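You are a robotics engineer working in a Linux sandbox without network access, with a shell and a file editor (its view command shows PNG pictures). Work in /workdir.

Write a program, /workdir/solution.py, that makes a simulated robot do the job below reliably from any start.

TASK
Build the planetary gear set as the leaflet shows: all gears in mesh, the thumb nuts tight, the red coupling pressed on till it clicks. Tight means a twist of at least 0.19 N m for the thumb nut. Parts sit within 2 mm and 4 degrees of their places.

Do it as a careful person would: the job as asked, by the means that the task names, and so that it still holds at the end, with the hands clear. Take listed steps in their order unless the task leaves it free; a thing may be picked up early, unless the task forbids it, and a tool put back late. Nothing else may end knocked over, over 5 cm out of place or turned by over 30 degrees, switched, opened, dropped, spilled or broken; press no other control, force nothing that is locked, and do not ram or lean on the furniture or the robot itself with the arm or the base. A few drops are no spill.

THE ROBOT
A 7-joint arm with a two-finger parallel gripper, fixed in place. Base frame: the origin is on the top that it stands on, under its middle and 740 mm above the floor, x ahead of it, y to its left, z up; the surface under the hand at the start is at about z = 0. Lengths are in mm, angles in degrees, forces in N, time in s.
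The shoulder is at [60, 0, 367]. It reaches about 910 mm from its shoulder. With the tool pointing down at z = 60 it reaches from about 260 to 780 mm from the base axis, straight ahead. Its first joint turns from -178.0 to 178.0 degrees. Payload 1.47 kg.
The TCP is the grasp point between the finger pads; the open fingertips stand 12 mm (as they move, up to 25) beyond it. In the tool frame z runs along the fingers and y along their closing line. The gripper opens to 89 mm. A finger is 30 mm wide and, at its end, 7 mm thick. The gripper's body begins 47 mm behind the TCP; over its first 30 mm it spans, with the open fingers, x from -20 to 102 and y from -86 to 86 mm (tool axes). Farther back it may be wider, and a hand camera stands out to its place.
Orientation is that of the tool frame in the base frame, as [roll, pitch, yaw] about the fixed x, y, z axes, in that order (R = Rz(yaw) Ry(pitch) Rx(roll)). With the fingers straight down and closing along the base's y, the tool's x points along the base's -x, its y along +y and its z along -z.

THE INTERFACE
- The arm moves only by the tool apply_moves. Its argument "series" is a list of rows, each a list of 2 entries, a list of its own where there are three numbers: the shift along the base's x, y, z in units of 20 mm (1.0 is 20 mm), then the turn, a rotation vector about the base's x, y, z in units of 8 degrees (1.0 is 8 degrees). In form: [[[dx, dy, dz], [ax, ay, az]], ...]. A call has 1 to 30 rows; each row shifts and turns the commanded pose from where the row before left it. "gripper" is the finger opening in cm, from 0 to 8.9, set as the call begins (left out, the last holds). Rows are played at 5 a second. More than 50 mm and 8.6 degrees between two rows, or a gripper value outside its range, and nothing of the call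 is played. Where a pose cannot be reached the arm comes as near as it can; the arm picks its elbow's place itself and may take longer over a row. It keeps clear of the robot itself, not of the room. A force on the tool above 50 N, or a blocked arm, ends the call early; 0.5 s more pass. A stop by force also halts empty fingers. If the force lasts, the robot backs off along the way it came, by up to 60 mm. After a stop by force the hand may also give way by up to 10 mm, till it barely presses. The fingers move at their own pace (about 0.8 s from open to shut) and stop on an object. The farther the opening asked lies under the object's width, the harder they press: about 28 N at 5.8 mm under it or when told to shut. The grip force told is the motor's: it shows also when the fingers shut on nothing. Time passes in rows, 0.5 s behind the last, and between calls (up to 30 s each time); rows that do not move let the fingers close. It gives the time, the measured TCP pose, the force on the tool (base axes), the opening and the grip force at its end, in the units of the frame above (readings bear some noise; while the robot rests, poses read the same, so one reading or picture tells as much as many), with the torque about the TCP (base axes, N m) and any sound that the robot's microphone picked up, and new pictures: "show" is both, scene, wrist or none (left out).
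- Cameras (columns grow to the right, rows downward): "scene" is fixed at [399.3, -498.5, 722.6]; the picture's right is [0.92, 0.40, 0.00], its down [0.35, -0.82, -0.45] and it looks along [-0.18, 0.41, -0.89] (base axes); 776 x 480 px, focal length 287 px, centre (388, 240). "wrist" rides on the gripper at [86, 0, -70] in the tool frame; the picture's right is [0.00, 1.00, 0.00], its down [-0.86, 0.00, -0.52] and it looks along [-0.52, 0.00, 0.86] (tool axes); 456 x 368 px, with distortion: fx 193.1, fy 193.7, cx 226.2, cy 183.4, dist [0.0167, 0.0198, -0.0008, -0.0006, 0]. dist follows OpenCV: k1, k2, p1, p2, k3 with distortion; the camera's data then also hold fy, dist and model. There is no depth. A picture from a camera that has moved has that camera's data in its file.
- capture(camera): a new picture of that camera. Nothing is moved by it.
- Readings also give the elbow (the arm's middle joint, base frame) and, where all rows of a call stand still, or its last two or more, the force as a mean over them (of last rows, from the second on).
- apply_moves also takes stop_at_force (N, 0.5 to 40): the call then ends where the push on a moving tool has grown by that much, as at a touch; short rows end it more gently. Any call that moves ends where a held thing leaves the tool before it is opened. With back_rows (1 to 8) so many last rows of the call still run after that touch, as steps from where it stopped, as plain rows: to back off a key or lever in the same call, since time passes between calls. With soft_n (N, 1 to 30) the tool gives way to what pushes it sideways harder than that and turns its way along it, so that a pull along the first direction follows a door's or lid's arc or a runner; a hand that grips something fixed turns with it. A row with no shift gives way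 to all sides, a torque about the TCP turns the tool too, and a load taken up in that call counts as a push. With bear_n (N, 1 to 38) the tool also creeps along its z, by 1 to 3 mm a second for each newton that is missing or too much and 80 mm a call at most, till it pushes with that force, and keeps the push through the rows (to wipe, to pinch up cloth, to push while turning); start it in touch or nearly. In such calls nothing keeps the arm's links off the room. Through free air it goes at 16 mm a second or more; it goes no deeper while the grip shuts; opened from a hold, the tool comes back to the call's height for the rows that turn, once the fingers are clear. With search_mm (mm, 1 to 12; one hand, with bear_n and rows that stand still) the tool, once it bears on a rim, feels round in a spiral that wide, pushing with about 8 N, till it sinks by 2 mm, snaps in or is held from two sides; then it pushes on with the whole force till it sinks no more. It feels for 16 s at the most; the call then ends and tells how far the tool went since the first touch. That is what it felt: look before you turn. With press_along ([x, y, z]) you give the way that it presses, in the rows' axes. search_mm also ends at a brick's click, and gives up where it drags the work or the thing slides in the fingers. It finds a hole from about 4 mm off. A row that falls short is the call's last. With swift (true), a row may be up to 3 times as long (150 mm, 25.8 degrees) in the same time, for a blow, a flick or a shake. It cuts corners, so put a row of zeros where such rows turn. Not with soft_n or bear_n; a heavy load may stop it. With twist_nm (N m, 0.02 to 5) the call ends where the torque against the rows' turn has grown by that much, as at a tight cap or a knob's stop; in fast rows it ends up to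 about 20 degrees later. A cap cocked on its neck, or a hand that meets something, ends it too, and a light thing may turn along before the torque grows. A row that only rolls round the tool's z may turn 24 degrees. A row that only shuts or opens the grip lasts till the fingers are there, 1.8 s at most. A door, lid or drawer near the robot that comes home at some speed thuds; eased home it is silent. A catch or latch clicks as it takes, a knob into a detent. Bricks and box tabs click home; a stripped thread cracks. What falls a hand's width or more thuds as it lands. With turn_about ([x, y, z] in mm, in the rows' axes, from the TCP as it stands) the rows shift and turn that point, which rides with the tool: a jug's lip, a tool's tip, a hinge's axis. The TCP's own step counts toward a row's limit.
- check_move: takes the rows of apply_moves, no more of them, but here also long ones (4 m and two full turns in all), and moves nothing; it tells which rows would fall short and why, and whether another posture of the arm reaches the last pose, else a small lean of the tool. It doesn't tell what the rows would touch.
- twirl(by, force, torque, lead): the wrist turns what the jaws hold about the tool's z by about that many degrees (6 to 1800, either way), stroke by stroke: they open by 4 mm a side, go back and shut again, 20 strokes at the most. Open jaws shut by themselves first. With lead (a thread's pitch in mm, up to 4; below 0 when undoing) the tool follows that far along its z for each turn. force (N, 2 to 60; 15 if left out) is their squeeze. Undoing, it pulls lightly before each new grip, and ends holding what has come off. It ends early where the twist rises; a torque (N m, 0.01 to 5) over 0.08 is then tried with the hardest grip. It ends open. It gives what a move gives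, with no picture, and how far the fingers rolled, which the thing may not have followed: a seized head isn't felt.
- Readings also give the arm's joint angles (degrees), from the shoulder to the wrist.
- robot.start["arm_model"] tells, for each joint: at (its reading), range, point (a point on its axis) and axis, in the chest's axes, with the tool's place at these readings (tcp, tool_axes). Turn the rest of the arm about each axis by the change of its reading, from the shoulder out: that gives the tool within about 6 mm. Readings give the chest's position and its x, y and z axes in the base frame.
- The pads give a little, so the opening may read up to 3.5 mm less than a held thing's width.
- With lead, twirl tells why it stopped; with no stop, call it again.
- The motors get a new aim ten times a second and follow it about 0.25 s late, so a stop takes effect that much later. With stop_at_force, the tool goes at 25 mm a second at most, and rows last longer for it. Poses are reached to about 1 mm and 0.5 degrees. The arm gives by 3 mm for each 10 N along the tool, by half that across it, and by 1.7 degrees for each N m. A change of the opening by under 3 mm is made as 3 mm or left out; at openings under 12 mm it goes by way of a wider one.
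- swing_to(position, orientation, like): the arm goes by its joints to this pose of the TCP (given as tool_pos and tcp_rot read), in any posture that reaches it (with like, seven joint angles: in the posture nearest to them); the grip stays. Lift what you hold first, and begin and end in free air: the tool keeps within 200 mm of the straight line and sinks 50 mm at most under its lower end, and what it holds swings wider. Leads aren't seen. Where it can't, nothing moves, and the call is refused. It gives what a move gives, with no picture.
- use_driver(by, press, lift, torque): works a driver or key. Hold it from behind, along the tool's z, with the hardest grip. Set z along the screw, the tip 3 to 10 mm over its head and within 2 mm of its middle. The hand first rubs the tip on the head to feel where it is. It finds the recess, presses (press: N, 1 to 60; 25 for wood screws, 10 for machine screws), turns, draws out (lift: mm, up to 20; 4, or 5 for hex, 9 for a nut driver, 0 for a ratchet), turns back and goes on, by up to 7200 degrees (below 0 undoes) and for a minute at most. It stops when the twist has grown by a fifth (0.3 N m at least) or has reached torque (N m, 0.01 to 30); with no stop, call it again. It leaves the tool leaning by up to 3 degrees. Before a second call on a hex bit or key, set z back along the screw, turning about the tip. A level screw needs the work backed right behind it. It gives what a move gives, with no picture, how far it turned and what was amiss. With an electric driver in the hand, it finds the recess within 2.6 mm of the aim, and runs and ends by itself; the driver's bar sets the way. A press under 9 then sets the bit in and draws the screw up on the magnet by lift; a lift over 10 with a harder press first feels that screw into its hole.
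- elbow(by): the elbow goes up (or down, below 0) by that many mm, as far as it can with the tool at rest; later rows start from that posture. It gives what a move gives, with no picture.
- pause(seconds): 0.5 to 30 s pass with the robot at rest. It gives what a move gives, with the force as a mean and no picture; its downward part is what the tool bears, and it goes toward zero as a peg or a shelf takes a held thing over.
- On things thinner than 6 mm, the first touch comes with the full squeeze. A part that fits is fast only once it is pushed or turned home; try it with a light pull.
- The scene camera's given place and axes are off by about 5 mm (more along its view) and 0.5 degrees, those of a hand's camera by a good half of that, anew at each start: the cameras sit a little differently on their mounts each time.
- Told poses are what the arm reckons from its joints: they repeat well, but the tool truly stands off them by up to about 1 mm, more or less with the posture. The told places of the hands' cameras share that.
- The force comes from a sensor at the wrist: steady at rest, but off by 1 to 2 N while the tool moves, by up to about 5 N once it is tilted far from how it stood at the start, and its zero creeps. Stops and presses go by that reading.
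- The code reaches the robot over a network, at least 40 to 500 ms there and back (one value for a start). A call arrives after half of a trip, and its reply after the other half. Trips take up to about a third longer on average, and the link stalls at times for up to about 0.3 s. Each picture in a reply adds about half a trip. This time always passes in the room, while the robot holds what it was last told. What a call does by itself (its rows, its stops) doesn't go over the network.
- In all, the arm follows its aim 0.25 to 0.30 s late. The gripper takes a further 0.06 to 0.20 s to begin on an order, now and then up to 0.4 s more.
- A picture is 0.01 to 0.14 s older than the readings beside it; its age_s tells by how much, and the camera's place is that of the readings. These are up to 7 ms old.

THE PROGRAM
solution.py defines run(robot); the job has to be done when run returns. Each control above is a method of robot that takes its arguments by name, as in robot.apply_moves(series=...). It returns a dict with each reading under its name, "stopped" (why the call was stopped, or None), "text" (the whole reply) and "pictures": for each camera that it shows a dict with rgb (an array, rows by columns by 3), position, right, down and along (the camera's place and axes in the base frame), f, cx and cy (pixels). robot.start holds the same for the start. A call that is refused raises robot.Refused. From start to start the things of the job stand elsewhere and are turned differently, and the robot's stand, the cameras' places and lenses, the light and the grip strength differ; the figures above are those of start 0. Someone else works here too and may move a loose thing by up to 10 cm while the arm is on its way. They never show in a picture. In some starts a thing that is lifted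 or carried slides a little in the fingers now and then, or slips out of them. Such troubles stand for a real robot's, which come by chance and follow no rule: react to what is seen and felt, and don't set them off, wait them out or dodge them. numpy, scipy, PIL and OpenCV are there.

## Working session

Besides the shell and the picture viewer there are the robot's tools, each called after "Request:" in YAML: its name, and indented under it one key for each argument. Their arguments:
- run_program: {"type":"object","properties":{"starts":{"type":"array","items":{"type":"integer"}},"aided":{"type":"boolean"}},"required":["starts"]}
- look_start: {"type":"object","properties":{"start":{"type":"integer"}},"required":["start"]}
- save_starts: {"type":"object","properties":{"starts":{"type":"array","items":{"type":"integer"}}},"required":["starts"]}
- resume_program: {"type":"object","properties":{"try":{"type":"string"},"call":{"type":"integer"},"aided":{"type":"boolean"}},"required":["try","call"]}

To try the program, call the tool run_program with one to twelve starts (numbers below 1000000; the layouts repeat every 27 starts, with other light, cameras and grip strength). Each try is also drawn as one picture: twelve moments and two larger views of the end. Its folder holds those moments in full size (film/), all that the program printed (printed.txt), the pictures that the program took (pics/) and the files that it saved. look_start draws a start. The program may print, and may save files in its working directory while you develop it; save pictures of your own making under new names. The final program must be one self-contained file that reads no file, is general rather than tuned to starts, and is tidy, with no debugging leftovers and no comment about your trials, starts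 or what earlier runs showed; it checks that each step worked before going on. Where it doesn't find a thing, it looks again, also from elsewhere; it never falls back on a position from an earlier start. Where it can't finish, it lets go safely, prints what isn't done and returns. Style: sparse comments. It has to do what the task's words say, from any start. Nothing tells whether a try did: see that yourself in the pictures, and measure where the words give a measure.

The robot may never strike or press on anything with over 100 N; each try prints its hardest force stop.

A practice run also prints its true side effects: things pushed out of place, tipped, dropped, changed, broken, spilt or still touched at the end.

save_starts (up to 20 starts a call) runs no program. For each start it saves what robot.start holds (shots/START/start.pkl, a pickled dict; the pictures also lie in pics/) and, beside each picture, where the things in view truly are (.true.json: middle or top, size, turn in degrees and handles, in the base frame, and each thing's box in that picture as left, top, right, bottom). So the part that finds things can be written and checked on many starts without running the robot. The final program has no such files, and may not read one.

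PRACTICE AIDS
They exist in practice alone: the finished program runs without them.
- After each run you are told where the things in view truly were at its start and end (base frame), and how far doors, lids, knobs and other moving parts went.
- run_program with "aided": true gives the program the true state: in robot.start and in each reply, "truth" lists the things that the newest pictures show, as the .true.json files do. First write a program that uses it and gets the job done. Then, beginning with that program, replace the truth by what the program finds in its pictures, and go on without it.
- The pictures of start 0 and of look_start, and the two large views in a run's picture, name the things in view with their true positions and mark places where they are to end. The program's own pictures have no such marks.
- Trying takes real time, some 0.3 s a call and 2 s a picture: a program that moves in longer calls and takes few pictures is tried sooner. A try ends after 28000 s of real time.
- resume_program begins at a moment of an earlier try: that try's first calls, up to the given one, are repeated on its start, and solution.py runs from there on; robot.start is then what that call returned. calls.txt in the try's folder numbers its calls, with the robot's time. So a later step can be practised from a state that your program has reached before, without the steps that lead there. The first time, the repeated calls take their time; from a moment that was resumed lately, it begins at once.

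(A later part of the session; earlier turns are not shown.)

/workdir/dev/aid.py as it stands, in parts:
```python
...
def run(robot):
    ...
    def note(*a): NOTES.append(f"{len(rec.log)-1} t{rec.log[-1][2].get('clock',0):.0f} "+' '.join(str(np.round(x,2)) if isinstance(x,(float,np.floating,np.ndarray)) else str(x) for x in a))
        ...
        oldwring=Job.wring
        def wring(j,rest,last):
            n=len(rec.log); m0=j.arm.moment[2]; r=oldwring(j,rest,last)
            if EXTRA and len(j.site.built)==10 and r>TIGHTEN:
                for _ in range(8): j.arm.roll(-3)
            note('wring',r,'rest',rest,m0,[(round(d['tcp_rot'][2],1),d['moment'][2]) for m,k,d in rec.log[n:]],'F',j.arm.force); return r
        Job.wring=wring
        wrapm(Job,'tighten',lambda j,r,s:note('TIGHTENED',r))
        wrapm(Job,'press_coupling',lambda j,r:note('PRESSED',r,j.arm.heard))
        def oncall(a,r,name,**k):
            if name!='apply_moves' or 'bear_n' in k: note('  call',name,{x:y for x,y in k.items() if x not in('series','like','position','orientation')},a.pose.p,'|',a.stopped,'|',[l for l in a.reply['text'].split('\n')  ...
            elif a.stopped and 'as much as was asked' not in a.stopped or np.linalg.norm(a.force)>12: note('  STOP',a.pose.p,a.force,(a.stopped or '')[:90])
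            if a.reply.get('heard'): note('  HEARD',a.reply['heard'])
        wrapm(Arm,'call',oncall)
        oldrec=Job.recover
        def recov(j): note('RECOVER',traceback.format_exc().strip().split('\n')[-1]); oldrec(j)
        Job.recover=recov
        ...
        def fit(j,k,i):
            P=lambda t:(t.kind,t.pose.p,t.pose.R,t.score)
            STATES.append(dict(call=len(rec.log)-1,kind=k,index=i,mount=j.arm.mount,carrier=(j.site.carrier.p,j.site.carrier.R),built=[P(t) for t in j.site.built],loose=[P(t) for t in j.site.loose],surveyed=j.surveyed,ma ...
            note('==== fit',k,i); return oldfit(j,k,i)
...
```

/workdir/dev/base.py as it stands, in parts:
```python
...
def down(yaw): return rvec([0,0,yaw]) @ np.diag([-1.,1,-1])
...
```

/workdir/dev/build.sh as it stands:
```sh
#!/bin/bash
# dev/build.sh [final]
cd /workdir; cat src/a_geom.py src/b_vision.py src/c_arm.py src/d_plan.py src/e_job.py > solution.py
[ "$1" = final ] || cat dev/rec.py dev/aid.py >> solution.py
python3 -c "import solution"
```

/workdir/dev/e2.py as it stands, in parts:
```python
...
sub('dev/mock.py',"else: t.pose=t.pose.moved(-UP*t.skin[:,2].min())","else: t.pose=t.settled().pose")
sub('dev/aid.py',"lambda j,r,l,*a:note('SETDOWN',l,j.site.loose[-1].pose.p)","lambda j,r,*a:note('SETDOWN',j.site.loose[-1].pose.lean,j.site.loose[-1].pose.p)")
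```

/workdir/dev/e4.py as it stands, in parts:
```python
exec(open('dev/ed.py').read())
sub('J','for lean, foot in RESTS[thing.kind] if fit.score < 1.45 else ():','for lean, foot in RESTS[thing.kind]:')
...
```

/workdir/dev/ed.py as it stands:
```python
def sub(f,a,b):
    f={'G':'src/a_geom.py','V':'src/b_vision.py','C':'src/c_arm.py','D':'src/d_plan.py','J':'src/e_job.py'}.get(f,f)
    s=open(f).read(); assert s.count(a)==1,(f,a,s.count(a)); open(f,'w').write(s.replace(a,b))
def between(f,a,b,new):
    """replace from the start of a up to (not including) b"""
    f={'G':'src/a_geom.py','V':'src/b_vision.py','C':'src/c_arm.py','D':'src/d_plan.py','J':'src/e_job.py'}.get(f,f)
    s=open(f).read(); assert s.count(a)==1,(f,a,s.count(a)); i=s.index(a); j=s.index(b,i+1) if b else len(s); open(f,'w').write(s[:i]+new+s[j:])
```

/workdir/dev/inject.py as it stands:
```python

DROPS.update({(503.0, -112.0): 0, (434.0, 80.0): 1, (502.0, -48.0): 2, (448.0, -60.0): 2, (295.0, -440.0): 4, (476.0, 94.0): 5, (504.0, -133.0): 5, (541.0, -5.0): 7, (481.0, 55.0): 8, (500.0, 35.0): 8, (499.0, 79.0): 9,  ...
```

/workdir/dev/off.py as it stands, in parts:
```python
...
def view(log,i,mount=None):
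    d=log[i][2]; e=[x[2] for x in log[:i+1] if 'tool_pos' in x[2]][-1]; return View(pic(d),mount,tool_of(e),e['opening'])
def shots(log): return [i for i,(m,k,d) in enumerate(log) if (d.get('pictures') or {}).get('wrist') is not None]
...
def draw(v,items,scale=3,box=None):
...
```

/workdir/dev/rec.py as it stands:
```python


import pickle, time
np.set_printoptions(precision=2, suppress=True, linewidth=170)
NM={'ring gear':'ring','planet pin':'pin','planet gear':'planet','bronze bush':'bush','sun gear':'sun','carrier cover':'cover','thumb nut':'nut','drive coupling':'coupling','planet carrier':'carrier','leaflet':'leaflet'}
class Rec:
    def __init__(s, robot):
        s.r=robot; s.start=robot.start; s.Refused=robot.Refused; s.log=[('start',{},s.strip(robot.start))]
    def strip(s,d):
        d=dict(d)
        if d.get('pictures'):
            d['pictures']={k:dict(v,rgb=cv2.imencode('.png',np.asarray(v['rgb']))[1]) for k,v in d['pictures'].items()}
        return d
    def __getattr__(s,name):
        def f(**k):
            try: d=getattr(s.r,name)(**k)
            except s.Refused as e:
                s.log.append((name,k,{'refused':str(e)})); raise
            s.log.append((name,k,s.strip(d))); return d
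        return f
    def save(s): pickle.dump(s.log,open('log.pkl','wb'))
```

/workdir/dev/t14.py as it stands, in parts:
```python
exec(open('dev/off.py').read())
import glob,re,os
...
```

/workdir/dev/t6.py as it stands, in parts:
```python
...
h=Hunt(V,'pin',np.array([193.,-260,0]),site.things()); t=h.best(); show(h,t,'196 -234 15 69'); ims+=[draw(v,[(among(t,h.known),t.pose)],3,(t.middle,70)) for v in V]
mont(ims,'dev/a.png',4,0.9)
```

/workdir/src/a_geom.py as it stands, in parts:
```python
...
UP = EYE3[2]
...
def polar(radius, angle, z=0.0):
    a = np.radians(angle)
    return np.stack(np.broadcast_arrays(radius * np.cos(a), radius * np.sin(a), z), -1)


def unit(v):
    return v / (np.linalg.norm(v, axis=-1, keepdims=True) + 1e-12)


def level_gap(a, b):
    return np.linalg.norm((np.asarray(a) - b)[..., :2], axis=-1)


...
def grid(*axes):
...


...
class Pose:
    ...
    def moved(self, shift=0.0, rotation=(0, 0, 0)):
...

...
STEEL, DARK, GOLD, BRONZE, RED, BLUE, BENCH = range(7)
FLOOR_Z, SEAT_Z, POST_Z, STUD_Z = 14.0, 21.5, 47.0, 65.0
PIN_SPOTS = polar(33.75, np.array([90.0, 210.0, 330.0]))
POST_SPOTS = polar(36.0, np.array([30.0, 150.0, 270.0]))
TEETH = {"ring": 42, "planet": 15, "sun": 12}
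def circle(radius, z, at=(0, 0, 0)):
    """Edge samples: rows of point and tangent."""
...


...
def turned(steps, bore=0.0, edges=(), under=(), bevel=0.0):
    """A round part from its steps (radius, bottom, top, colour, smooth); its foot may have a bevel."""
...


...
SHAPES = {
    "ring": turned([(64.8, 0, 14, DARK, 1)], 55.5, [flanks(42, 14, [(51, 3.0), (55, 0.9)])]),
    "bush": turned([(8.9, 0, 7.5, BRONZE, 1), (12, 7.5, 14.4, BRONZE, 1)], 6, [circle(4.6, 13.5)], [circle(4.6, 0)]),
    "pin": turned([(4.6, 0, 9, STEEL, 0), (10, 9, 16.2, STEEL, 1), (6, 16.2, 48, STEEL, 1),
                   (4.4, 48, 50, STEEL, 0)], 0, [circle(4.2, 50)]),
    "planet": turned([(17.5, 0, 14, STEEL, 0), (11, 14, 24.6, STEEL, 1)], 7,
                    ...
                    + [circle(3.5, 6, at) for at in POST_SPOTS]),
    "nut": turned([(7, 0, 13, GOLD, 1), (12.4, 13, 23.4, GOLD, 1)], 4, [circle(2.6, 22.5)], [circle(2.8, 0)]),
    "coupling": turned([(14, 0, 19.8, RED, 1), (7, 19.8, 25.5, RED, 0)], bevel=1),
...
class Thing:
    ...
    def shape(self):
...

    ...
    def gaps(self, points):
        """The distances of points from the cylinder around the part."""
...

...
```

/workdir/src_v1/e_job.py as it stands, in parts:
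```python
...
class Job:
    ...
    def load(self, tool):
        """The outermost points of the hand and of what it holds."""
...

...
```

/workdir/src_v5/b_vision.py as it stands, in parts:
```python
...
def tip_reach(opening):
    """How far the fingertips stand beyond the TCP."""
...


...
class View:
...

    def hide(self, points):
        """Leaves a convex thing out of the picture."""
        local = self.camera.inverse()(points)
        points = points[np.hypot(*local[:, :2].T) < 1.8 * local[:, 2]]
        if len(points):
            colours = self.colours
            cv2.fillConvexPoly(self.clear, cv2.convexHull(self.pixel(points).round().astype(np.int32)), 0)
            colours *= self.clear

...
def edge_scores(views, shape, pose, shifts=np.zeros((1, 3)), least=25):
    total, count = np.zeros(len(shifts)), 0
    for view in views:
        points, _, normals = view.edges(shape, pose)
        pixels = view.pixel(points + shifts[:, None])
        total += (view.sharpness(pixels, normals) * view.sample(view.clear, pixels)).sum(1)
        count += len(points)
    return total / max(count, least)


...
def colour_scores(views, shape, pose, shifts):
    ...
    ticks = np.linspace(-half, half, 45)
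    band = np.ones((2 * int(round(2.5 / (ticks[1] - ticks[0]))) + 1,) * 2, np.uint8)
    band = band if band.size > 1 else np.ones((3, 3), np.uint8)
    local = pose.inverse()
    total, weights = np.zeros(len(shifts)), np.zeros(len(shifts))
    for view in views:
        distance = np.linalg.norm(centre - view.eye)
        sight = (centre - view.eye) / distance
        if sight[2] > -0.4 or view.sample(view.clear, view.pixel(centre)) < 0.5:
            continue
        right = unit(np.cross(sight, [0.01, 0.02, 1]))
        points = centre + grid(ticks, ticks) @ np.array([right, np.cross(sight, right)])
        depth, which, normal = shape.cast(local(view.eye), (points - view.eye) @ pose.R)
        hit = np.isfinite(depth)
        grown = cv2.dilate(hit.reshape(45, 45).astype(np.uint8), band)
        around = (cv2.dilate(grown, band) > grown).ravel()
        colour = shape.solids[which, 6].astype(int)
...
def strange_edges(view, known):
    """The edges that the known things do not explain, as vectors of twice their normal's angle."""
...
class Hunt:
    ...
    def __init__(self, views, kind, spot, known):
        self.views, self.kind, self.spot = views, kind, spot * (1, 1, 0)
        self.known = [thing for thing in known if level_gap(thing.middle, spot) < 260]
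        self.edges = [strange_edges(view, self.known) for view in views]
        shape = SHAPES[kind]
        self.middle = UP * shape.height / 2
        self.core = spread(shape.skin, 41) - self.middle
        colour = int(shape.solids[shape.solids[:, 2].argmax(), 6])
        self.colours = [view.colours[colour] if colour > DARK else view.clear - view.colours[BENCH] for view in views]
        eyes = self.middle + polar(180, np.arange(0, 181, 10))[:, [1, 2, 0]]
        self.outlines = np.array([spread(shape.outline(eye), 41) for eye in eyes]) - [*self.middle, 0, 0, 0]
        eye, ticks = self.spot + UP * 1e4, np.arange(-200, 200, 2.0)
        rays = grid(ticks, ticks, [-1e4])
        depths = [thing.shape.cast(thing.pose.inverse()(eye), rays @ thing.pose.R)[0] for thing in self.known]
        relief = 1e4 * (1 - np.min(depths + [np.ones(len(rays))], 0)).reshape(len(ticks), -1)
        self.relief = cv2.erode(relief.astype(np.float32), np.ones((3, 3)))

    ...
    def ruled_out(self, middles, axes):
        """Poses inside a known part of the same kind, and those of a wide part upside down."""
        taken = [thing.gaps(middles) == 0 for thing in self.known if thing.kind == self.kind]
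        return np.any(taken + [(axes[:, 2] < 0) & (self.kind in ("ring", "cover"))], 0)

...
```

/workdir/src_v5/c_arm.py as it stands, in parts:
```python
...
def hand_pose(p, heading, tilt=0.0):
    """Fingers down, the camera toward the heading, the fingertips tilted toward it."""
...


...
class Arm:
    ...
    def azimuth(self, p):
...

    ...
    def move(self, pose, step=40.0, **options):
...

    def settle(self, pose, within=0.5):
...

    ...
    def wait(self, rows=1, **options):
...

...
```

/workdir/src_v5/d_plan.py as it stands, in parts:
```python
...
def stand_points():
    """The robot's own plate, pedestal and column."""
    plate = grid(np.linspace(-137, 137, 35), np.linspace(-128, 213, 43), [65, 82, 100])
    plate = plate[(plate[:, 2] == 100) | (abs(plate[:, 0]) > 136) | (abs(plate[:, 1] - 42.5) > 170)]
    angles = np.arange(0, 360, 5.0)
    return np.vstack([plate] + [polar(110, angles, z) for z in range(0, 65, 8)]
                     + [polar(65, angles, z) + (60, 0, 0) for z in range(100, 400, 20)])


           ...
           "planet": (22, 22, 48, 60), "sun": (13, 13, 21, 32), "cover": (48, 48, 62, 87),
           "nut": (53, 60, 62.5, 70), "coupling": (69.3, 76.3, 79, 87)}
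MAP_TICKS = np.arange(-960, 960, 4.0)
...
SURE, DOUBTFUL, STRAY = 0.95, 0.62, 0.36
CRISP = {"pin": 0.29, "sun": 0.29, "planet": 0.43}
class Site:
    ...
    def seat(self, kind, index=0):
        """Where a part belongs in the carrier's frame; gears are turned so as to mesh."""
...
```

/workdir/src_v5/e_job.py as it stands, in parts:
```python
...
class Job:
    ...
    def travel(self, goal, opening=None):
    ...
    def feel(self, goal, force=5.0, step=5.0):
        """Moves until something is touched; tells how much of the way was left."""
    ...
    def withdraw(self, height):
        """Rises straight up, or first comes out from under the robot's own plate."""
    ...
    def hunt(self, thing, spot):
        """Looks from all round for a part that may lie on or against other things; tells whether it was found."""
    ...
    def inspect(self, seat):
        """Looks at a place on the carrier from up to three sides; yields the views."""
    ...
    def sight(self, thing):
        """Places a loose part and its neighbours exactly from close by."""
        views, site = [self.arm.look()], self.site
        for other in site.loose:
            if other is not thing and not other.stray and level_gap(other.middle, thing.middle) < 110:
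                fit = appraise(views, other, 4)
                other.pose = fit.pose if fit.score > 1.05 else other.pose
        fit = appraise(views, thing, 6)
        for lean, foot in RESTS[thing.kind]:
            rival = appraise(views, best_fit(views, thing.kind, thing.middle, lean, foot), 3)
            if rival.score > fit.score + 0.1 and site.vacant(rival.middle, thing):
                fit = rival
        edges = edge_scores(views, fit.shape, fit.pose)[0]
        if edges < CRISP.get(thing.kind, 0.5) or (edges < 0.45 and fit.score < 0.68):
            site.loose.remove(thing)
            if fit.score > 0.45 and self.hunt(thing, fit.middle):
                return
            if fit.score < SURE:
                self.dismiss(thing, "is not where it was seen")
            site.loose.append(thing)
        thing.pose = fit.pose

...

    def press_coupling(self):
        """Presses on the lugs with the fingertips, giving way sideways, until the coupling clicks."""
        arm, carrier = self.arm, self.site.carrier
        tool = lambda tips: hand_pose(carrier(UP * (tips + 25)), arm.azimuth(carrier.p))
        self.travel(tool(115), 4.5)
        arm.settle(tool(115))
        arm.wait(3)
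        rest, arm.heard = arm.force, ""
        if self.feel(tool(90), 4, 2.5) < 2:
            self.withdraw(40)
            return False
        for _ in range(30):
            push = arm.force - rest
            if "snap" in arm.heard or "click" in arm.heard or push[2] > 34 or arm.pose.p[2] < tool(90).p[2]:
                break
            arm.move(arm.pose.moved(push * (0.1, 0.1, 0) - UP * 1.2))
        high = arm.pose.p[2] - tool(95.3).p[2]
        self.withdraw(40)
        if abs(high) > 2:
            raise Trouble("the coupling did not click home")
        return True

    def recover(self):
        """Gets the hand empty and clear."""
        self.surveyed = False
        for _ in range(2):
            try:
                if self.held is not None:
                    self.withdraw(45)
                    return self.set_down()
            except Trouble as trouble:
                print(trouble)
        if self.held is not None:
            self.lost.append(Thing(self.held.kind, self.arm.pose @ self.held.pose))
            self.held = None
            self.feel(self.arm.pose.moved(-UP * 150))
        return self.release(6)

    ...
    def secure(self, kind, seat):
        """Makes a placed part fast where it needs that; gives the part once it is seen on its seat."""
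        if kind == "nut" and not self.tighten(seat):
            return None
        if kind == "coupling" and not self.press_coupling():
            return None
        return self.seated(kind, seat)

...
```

```bash
cd /workdir && cat > /tmp/e1.py <<'EOF'
exec(open('dev/ed.py').read())
sub('G','''    "bush": turned([(8.9, 0, 7.5, BRONZE, 1), (12, 7.5, 14.4, BRONZE, 1)], 6, [circle(4.6, 13.5)], [circle(4.6, 0)]),''',
'''    "bush": turned([(8.9, 0, 7.5, BRONZE, 1), (12, 7.5, 14.4, BRONZE, 1)], 6,
                   [circle(4.6, 13.5)], [circle(4.6, 0)], 1.2),''')
sub('G','''    "nut": turned([(7, 0, 13, GOLD, 1), (12.4, 13, 23.4, GOLD, 1)], 4, [circle(2.6, 22.5)], [circle(2.8, 0)]),''',
'''    "nut": turned([(7, 0, 13, GOLD, 1), (12.4, 13, 23.4, GOLD, 1)], 4, [circle(2.6, 22.5)], [circle(2.8, 0)], 0.8),''')
sub('V','''    def hide(self, points):''','''    def looks_down_on(self, point):
        """Whether the sight is steep enough for the bench to be all around a part."""
        return unit(point - self.eye)[2] < -0.4

    def hide(self, points):''')
sub('V','''        if sight[2] > -0.4 or view.sample''','''        if not view.looks_down_on(centre) or view.sample''')
sub('V','''        """Poses inside a known part of the same kind, and those of a wide part upside down."""
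        taken = [thing.gaps(middles) == 0 for thing in self.known if thing.kind == self.kind]
''','''        """Poses inside a known part of the same kind or the robot's pedestal, and those of a wide part upside down."""
        taken = [thing.gaps(middles) == 0 for thing in self.known if thing.kind == self.kind]
        taken += [level_gap(middles, 0) < PEDESTAL + 6]
''')
sub('G','''FLOOR_Z, SEAT_Z, POST_Z, STUD_Z = 14.0, 21.5, 47.0, 65.0
''','''FLOOR_Z, SEAT_Z, POST_Z, STUD_Z = 14.0, 21.5, 47.0, 65.0
PEDESTAL = 110.0
''')
sub('D','polar(110, angles, z) for z in range(0, 65, 8)','polar(PEDESTAL, angles, z) for z in range(0, 65, 8)')
sub('D','"coupling": (69.3, 76.3, 79, 87)}','"coupling": (69.3, 73, 76, 87)}')
sub('J','''        edges = edge_scores(views, fit.shape, fit.pose)[0]
        if edges < CRISP.get(thing.kind, 0.5) or (edges < 0.45 and fit.score < 0.68):
            site.loose.remove(thing)
            if fit.score > 0.45 and self.hunt(thing, fit.middle):
                return
            if fit.score < SURE:
''','''        edges = edge_scores(views, fit.shape, fit.pose)[0]
        rating = fit.score + 0.4 * (not views[0].looks_down_on(fit.pose([0, 0, fit.shape.height / 2])))
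        if edges < CRISP.get(thing.kind, 0.5) or (edges < 0.45 and rating < 0.68):
            site.loose.remove(thing)
            if rating > 0.45 and self.hunt(thing, fit.middle):
                return
            if rating < SURE:
''')
between('J','    def press_coupling(self):','    def recover(self):','''    def press_coupling(self, seat):
        """Presses on the lugs with the fingertips, giving way sideways; tells whether the coupling went home."""
        next(self.inspect(seat), None)
        arm, carrier = self.arm, self.site.carrier
        home = hand_pose(carrier(seat.p + UP * (26 + tip_reach(4.5))), arm.azimuth(carrier.p))
        self.travel(home.moved(UP * 20), 4.5)
        arm.settle(home.moved(UP * 20))
        arm.wait(3)
        rest, arm.heard = arm.force, ""
        self.feel(home.moved(-UP * 5), 4, 2.5)
        for _ in range(30):
            push, off = arm.force - rest, arm.pose.p - home.p
            if "snap" in arm.heard or "click" in arm.heard or push[2] > 30 or level_gap(off, 0) > 5 or off[2] < -3:
                break
            arm.move(arm.pose.moved(push * (0.1, 0.1, 0) - UP * 1.2))
        high = arm.pose.p[2] - home.p[2]
        self.withdraw(40)
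        return abs(high) < 2

''')
sub('J','''        if kind == "coupling" and not self.press_coupling():''','''        if kind == "coupling" and not any(self.press_coupling(seat) for _ in range(2)):''')
sub('dev/aid.py',"lambda j,r:note('PRESSED'","lambda j,r,s:note('PRESSED'")
EOF
python3 /tmp/e1.py && python3 - <<'EOF'
exec(open('/workdir/src/a_geom.py').read()); exec(open('/workdir/src/b_vision.py').read())
print(tip_reach(4.5), tip_reach(30))
EOF
for s in 10 22 23 14 2 16 25 7 1 0 13; do awk '/==== fit coupling/{f=1} f' runs/018_start$s/notes.txt | grep -E "INSERT|PRESSED|HEARD" | cut -c1-90 | tr '\n' ';'; echo; done
python3 - <<'EOF'
import pickle,numpy as np,re
np.set_printoptions(precision=1,suppress=True,linewidth=200)
for s in (10,22,23,14,2,16,25,7,1,0,13):
    log=pickle.load(open(f'/workdir/runs/018_start{s}/log.pkl','rb')); st=pickle.load(open(f'/workdir/runs/018_start{s}/states.pkl','rb'))[-1]
    k=[i for i,(m,a,d) in enumerate(log) if 'snap' in str(d.get('heard',''))]
    if not k: print(s,'no snap'); continue
    k=k[-1]; j=k
    while not log[j][2].get('stopped'): j-=1
    c=np.array(log[j][2]['tool_pos'])
    print(s,[ (np.round(np.array(log[i][2]['tool_pos'])-c*(1,1,0),1).tolist(),round(log[i][2]['wrist_force'][2])) for i in (j,k-1,k)], k-j)
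EOF
```

```text
24.584223911309756 24.671747731346578
749 t1268 INSERT coupling 0 True foot [-0.46 -0.73 73.06] q [ 26.  25.  15. 127. -13.  28.;765 t1290   HEARD snap;767 t1292 PRESSED True snap;
681 t1218 INSERT coupling 0 False foot [-1.36 -1.68 72.04] q [ -2.  25.  -0. 126.  -0.  27;686 t1226 INSERT coupling 0 True foot [-0.22 -0.25 77.26] q [ -3.  24.   0. 126.   0.  27.;692 t1236 PRESSED False ;768 t1378 INSERT coupling 0 False foot [-0.24 -2.55 70.75] q [-27.  26.  23. 128. -23.  25;775 t1387 INSERT coupling 0 True foot [-0.08 -0.3  77.69] q [-27.  26.  23. 128. -21.  26.;784 t1400 PRESSED False ;865 t1554 INSERT coupling 0 False foot [-0.58 -0.68 72.42] q [-30.  28.  27. 124. -26.  32;872 t1580 INSERT coupling 0 False foot [-0.87 -0.71 72.7 ] q [-28.  27.  24. 126. -25.  29;884 t1605 INSERT coupling 0 False foot [-0.24 -1.07 72.04] q [-26.  25.  21. 131. -26.  20;919 t1659 INSERT coupling 0 True foot [-0.01 -1.32 73.02] q [-28.  27.  24. 127. -22.  26.;935 t1680   HEARD snap;937 t1684 PRESSED True snap;
632 t1024 INSERT coupling 0 True foot [ 0.78  0.86 72.98] q [-33.  19.  32. 148.  29.  -1.;647 t1044   HEARD snap;649 t1048 PRESSED True snap;
1028 t1939 INSERT coupling 0 True foot [-0.71 -0.42 76.43] q [  5.  13. -10. 160.  -6. -15;1047 t1964   HEARD snap;1049 t1968 PRESSED True snap;
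652 t1058 INSERT coupling 0 True foot [ 1.08  0.15 72.92] q [ -6.  22.   0. 132.   3.  22.;669 t1077   HEARD snap;671 t1079 PRESSED True snap;
610 t1112 INSERT coupling 0 True foot [ 0.25  0.99 73.92] q [-10.  24.  22. 131. -20.  27.;630 t1138   HEARD snap;632 t1142 PRESSED True snap;
658 t1131 INSERT coupling 0 True foot [ 0.6  -0.47 74.69] q [ 14.  22.   2. 129.  -2.  30.;679 t1157   HEARD snap;681 t1160 PRESSED True snap;
664 t1097 INSERT coupling 0 True foot [ 0.98 -1.4  74.15] q [-17.  21.  12. 132. -10.  29.;680 t1120   HEARD snap;681 t1122 PRESSED True snap;
576 t1155 INSERT coupling 0 True foot [ 1.05  0.18 74.32] q [ 15.  35. -16. 106.  15.  59.;594 t1180   HEARD snap;596 t1183 PRESSED True snap;
584 t1056 INSERT coupling 0 True foot [ 0.18 -0.12 73.4 ] q [-20.  24. -20. 131.  18.  28.;600 t1080   HEARD snap;601 t1082 PRESSED True snap;
614 t1055 INSERT coupling 0 False foot [ 0.37 -0.05 72.56] q [ -3.  18.  14. 138. -11.  24;624 t1066 INSERT coupling 0 True foot [-0.55  0.03 77.34] q [ -3.  16.  14. 142. -11.  19.;672 t1113 PRESSED False ;745 t1241 INSERT coupling 0 True foot [ 0.08 -0.83 73.34] q [-12.  18.  22. 139. -15.  24.;766 t1264   HEARD snap;768 t1267 PRESSED True snap;
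10 [([0.0, 0.0, 125.5], 0), ([0.4, 2.8, 123.8], 20), ([0.6, 1.5, 119.9], 13)] 11
22 [([0.0, 0.0, 126.4], 1), ([0.9, 1.7, 124.4], 19), ([0.5, 1.4, 120.6], 13)] 11
23 [([0.0, 0.0, 125.8], 1), ([1.4, -1.1, 123.5], 18), ([0.7, -1.1, 119.9], 13)] 10
14 [([0.0, 0.0, 127.2], 0), ([0.6, 0.1, 124.2], 18), ([0.2, 0.2, 120.3], 14)] 11
2 [([0.0, 0.0, 125.7], 0), ([0.8, -1.1, 123.6], 19), ([0.5, -0.5, 119.8], 12)] 11
16 [([0.0, 0.0, 127.7], 0), ([0.4, -0.9, 123.8], 18), ([-0.1, -1.3, 120.0], 11)] 12
25 [([0.0, 0.0, 128.5], -1), ([0.4, 1.7, 123.8], 17), ([0.4, 1.9, 120.2], 12)] 13
7 [([0.0, 0.0, 127.5], 0), ([0.3, -0.7, 122.0], 10), ([0.3, -0.8, 120.1], 11)] 10
1 [([0.0, 0.0, 126.9], 0), ([1.4, 0.4, 123.6], 16), ([1.0, 0.2, 119.7], 12)] 12
0 [([0.0, 0.0, 125.3], 0), ([0.9, -0.9, 121.6], 9), ([1.1, -0.5, 120.1], 8)] 8
13 [([0.0, 0.0, 129.4], 0), ([0.9, -0.8, 123.6], 20), ([0.2, -0.9, 119.8], 13)] 13
```

```bash
cd /workdir && dev/build.sh && python3 dev/lint.py; python3 dev/t13.py '018_start20'; (time python3 dev/mock.py 0 20) 2>&1 | tail -8; (time python3 dev/replay.py 015_start24 250) 2>&1 | tail -8
```

```text
long lines 6
018_start20 151 pin MISS 0.21 at [110.  37.  20.] lean 126 truth [158.  19.  25.] 0 9s
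018_start20 166 pin none 0.36 at [305. -99.  29.] lean 37 9s
018_start20 181 pin none 0.34 at [493.  45.  29.] lean 38 9s
018_start20 234 pin none 0.31 at [336. -53.  20.] lean 117 9s
018_start20 312 pin MISS 0.20 at [129.  26.  39.] lean 149 truth [158.  19.  25.] 0 6s
018_start20 528 pin none 0.35 at [ 312. -209.   22.] lean 107 9s
   cpu 32 clock 890 calls 557 pics 69: planet r749 cost 23 tilt 15 lean 0; sun r777 cost 4 tilt 20 lean 0; cover r151 cost 34 tilt 20 lean 0
== 20 14
The gear set is built.
   cpu 35 clock 938 calls 584 pics 75: bush r262 cost 20 tilt 0 lean 0; pin r100 cost 41 tilt 40 lean 0; setdown pin 0; sun r191 cost 2 tilt 20 lean 0; cover r788 cost 35 tilt 30 lean 0; setdown cover 0

real	1m7.007s
user	1m7.119s
sys	0m0.276s
184 t286 ==== fit planet 1
241 t366 ==== fit planet 1
245 t370 RECOVER solution.Trouble: the planet is not where it was seen
247 t373 ==== fit planet 1

real	1m46.333s
user	1m50.890s
sys	0m0.882s
```

```bash
cd /workdir && cat > /tmp/v.py <<'EOF'
exec(open('dev/off.py').read())
log=pickle.load(open('runs/018_start20/log.pkl','rb')); h=pickle.load(open('runs/018_start20/hunts.pkl','rb'))[0]
idx=[i for i in shots(log) if i<=h['call']][-h['n']:]
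V=[view(log,i,h['mount']) for i in idx]
true=Pose(np.array([157,19,0.]))
ims=[cv2.resize(draw(v,[(SHAPES['pin'],true)],2),None,fx=.6,fy=.6,interpolation=cv2.INTER_AREA) for v in V]
ims.append(0*ims[0])
cv2.imwrite('dev/a.png',np.vstack([np.hstack(ims[:3]),np.hstack(ims[3:])]))
print(h['spot'],[v.eye for v in V],[edge_scores([v],SHAPES['pin'],true) for v in V])
EOF
python3 /tmp/v.py
```

```text
[154.87  18.13   0.  ] [array([292.98, -74.67, 186.57]), array([317.77,  50.47, 186.76]), array([300.47,  46.57, 157.46]), array([247.16, 155.78, 186.67]), array([236.26, 141.98, 156.97])] [array([0.45]), array([0.4]), array([0.41]), array([0.27]), array([0.33])]
```

View /workdir/dev/a.png

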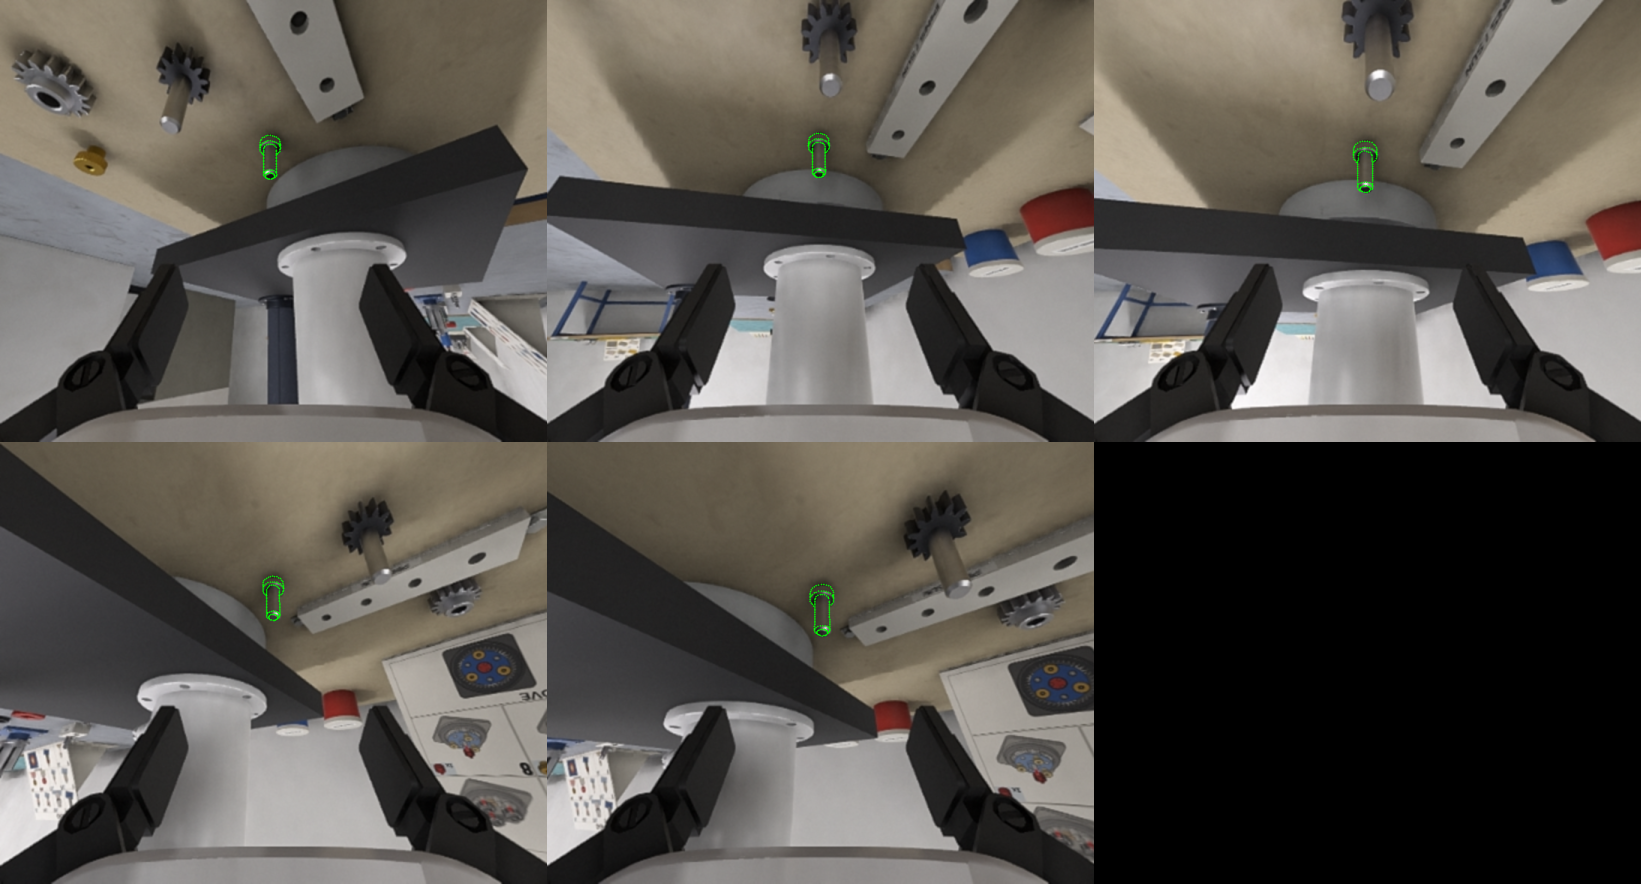

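```bash
cd /workdir && cat > /tmp/e2.py <<'EOF'
exec(open('dev/ed.py').read())
sub('G','''PEDESTAL = 110.0
''','''# The robot's own pedestal (radius) and the plate on it.
PEDESTAL = 110.0
PLATE = grid(np.linspace(-137, 137, 35), np.linspace(-128, 213, 43), [65, 82, 100])
''')
sub('D','''    plate = grid(np.linspace(-137, 137, 35), np.linspace(-128, 213, 43), [65, 82, 100])
    plate = plate[(plate[:, 2] == 100) | (abs(plate[:, 0]) > 136) | (abs(plate[:, 1] - 42.5) > 170)]
''','''    plate = PLATE[(PLATE[:, 2] == 100) | (abs(PLATE[:, 0]) > 136) | (abs(PLATE[:, 1] - 42.5) > 170)]
''')
sub('V','''        self.edges = [strange_edges(view, self.known) for view in views]
''','''        for view in views:
            view.hide(PLATE + (4, 0, -3))
        self.edges = [strange_edges(view, self.known) for view in views]
''')
EOF
python3 /tmp/e2.py; python3 dev/t13.py '018_start20'
```

```text
018_start20 151 pin ok 0.41 at [157.  18.  25.] lean 1 8s
018_start20 166 pin none 0.36 at [305. -99.  29.] lean 37 9s
018_start20 181 pin none 0.34 at [493.  45.  29.] lean 38 7s
018_start20 234 pin none 0.31 at [336. -53.  20.] lean 117 7s
018_start20 312 pin MISS 0.24 at [149.  17.  34.] lean 138 truth [158.  19.  25.] 0 5s
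018_start20 528 pin none 0.35 at [ 312. -209.   22.] lean 107 8s
```

```bash
cd /workdir && python3 - <<'EOF'
import json,glob
for n in (0,27,1,28):
    for f in sorted(glob.glob(f'shots/{n}/pics/*scene*.true.json')):
        T=json.load(open(f)); T=T if isinstance(T,list) else T.get('things',T)
        print(n,[ (t['name'],t.get('centre')) for t in T if t['name'] in('planet carrier','ring gear')])
EOF
cp -r src src_v6; dev/build.sh; cat dev/inject.py >> solution.py; python3 dev/lint.py; python3 -c "import solution"
```

```text
0 [('planet carrier', [400.0, -307.0, 32.0]), ('ring gear', [137.0, -266.0, 7.0])]
27 [('planet carrier', [400.0, -307.0, 32.0]), ('ring gear', [137.0, -266.0, 7.0])]
1 [('planet carrier', [540.0, 21.0, 32.0]), ('ring gear', [242.0, -47.0, 7.0])]
28 [('planet carrier', [540.0, 21.0, 32.0]), ('ring gear', [242.0, -47.0, 7.0])]
long lines 6
```

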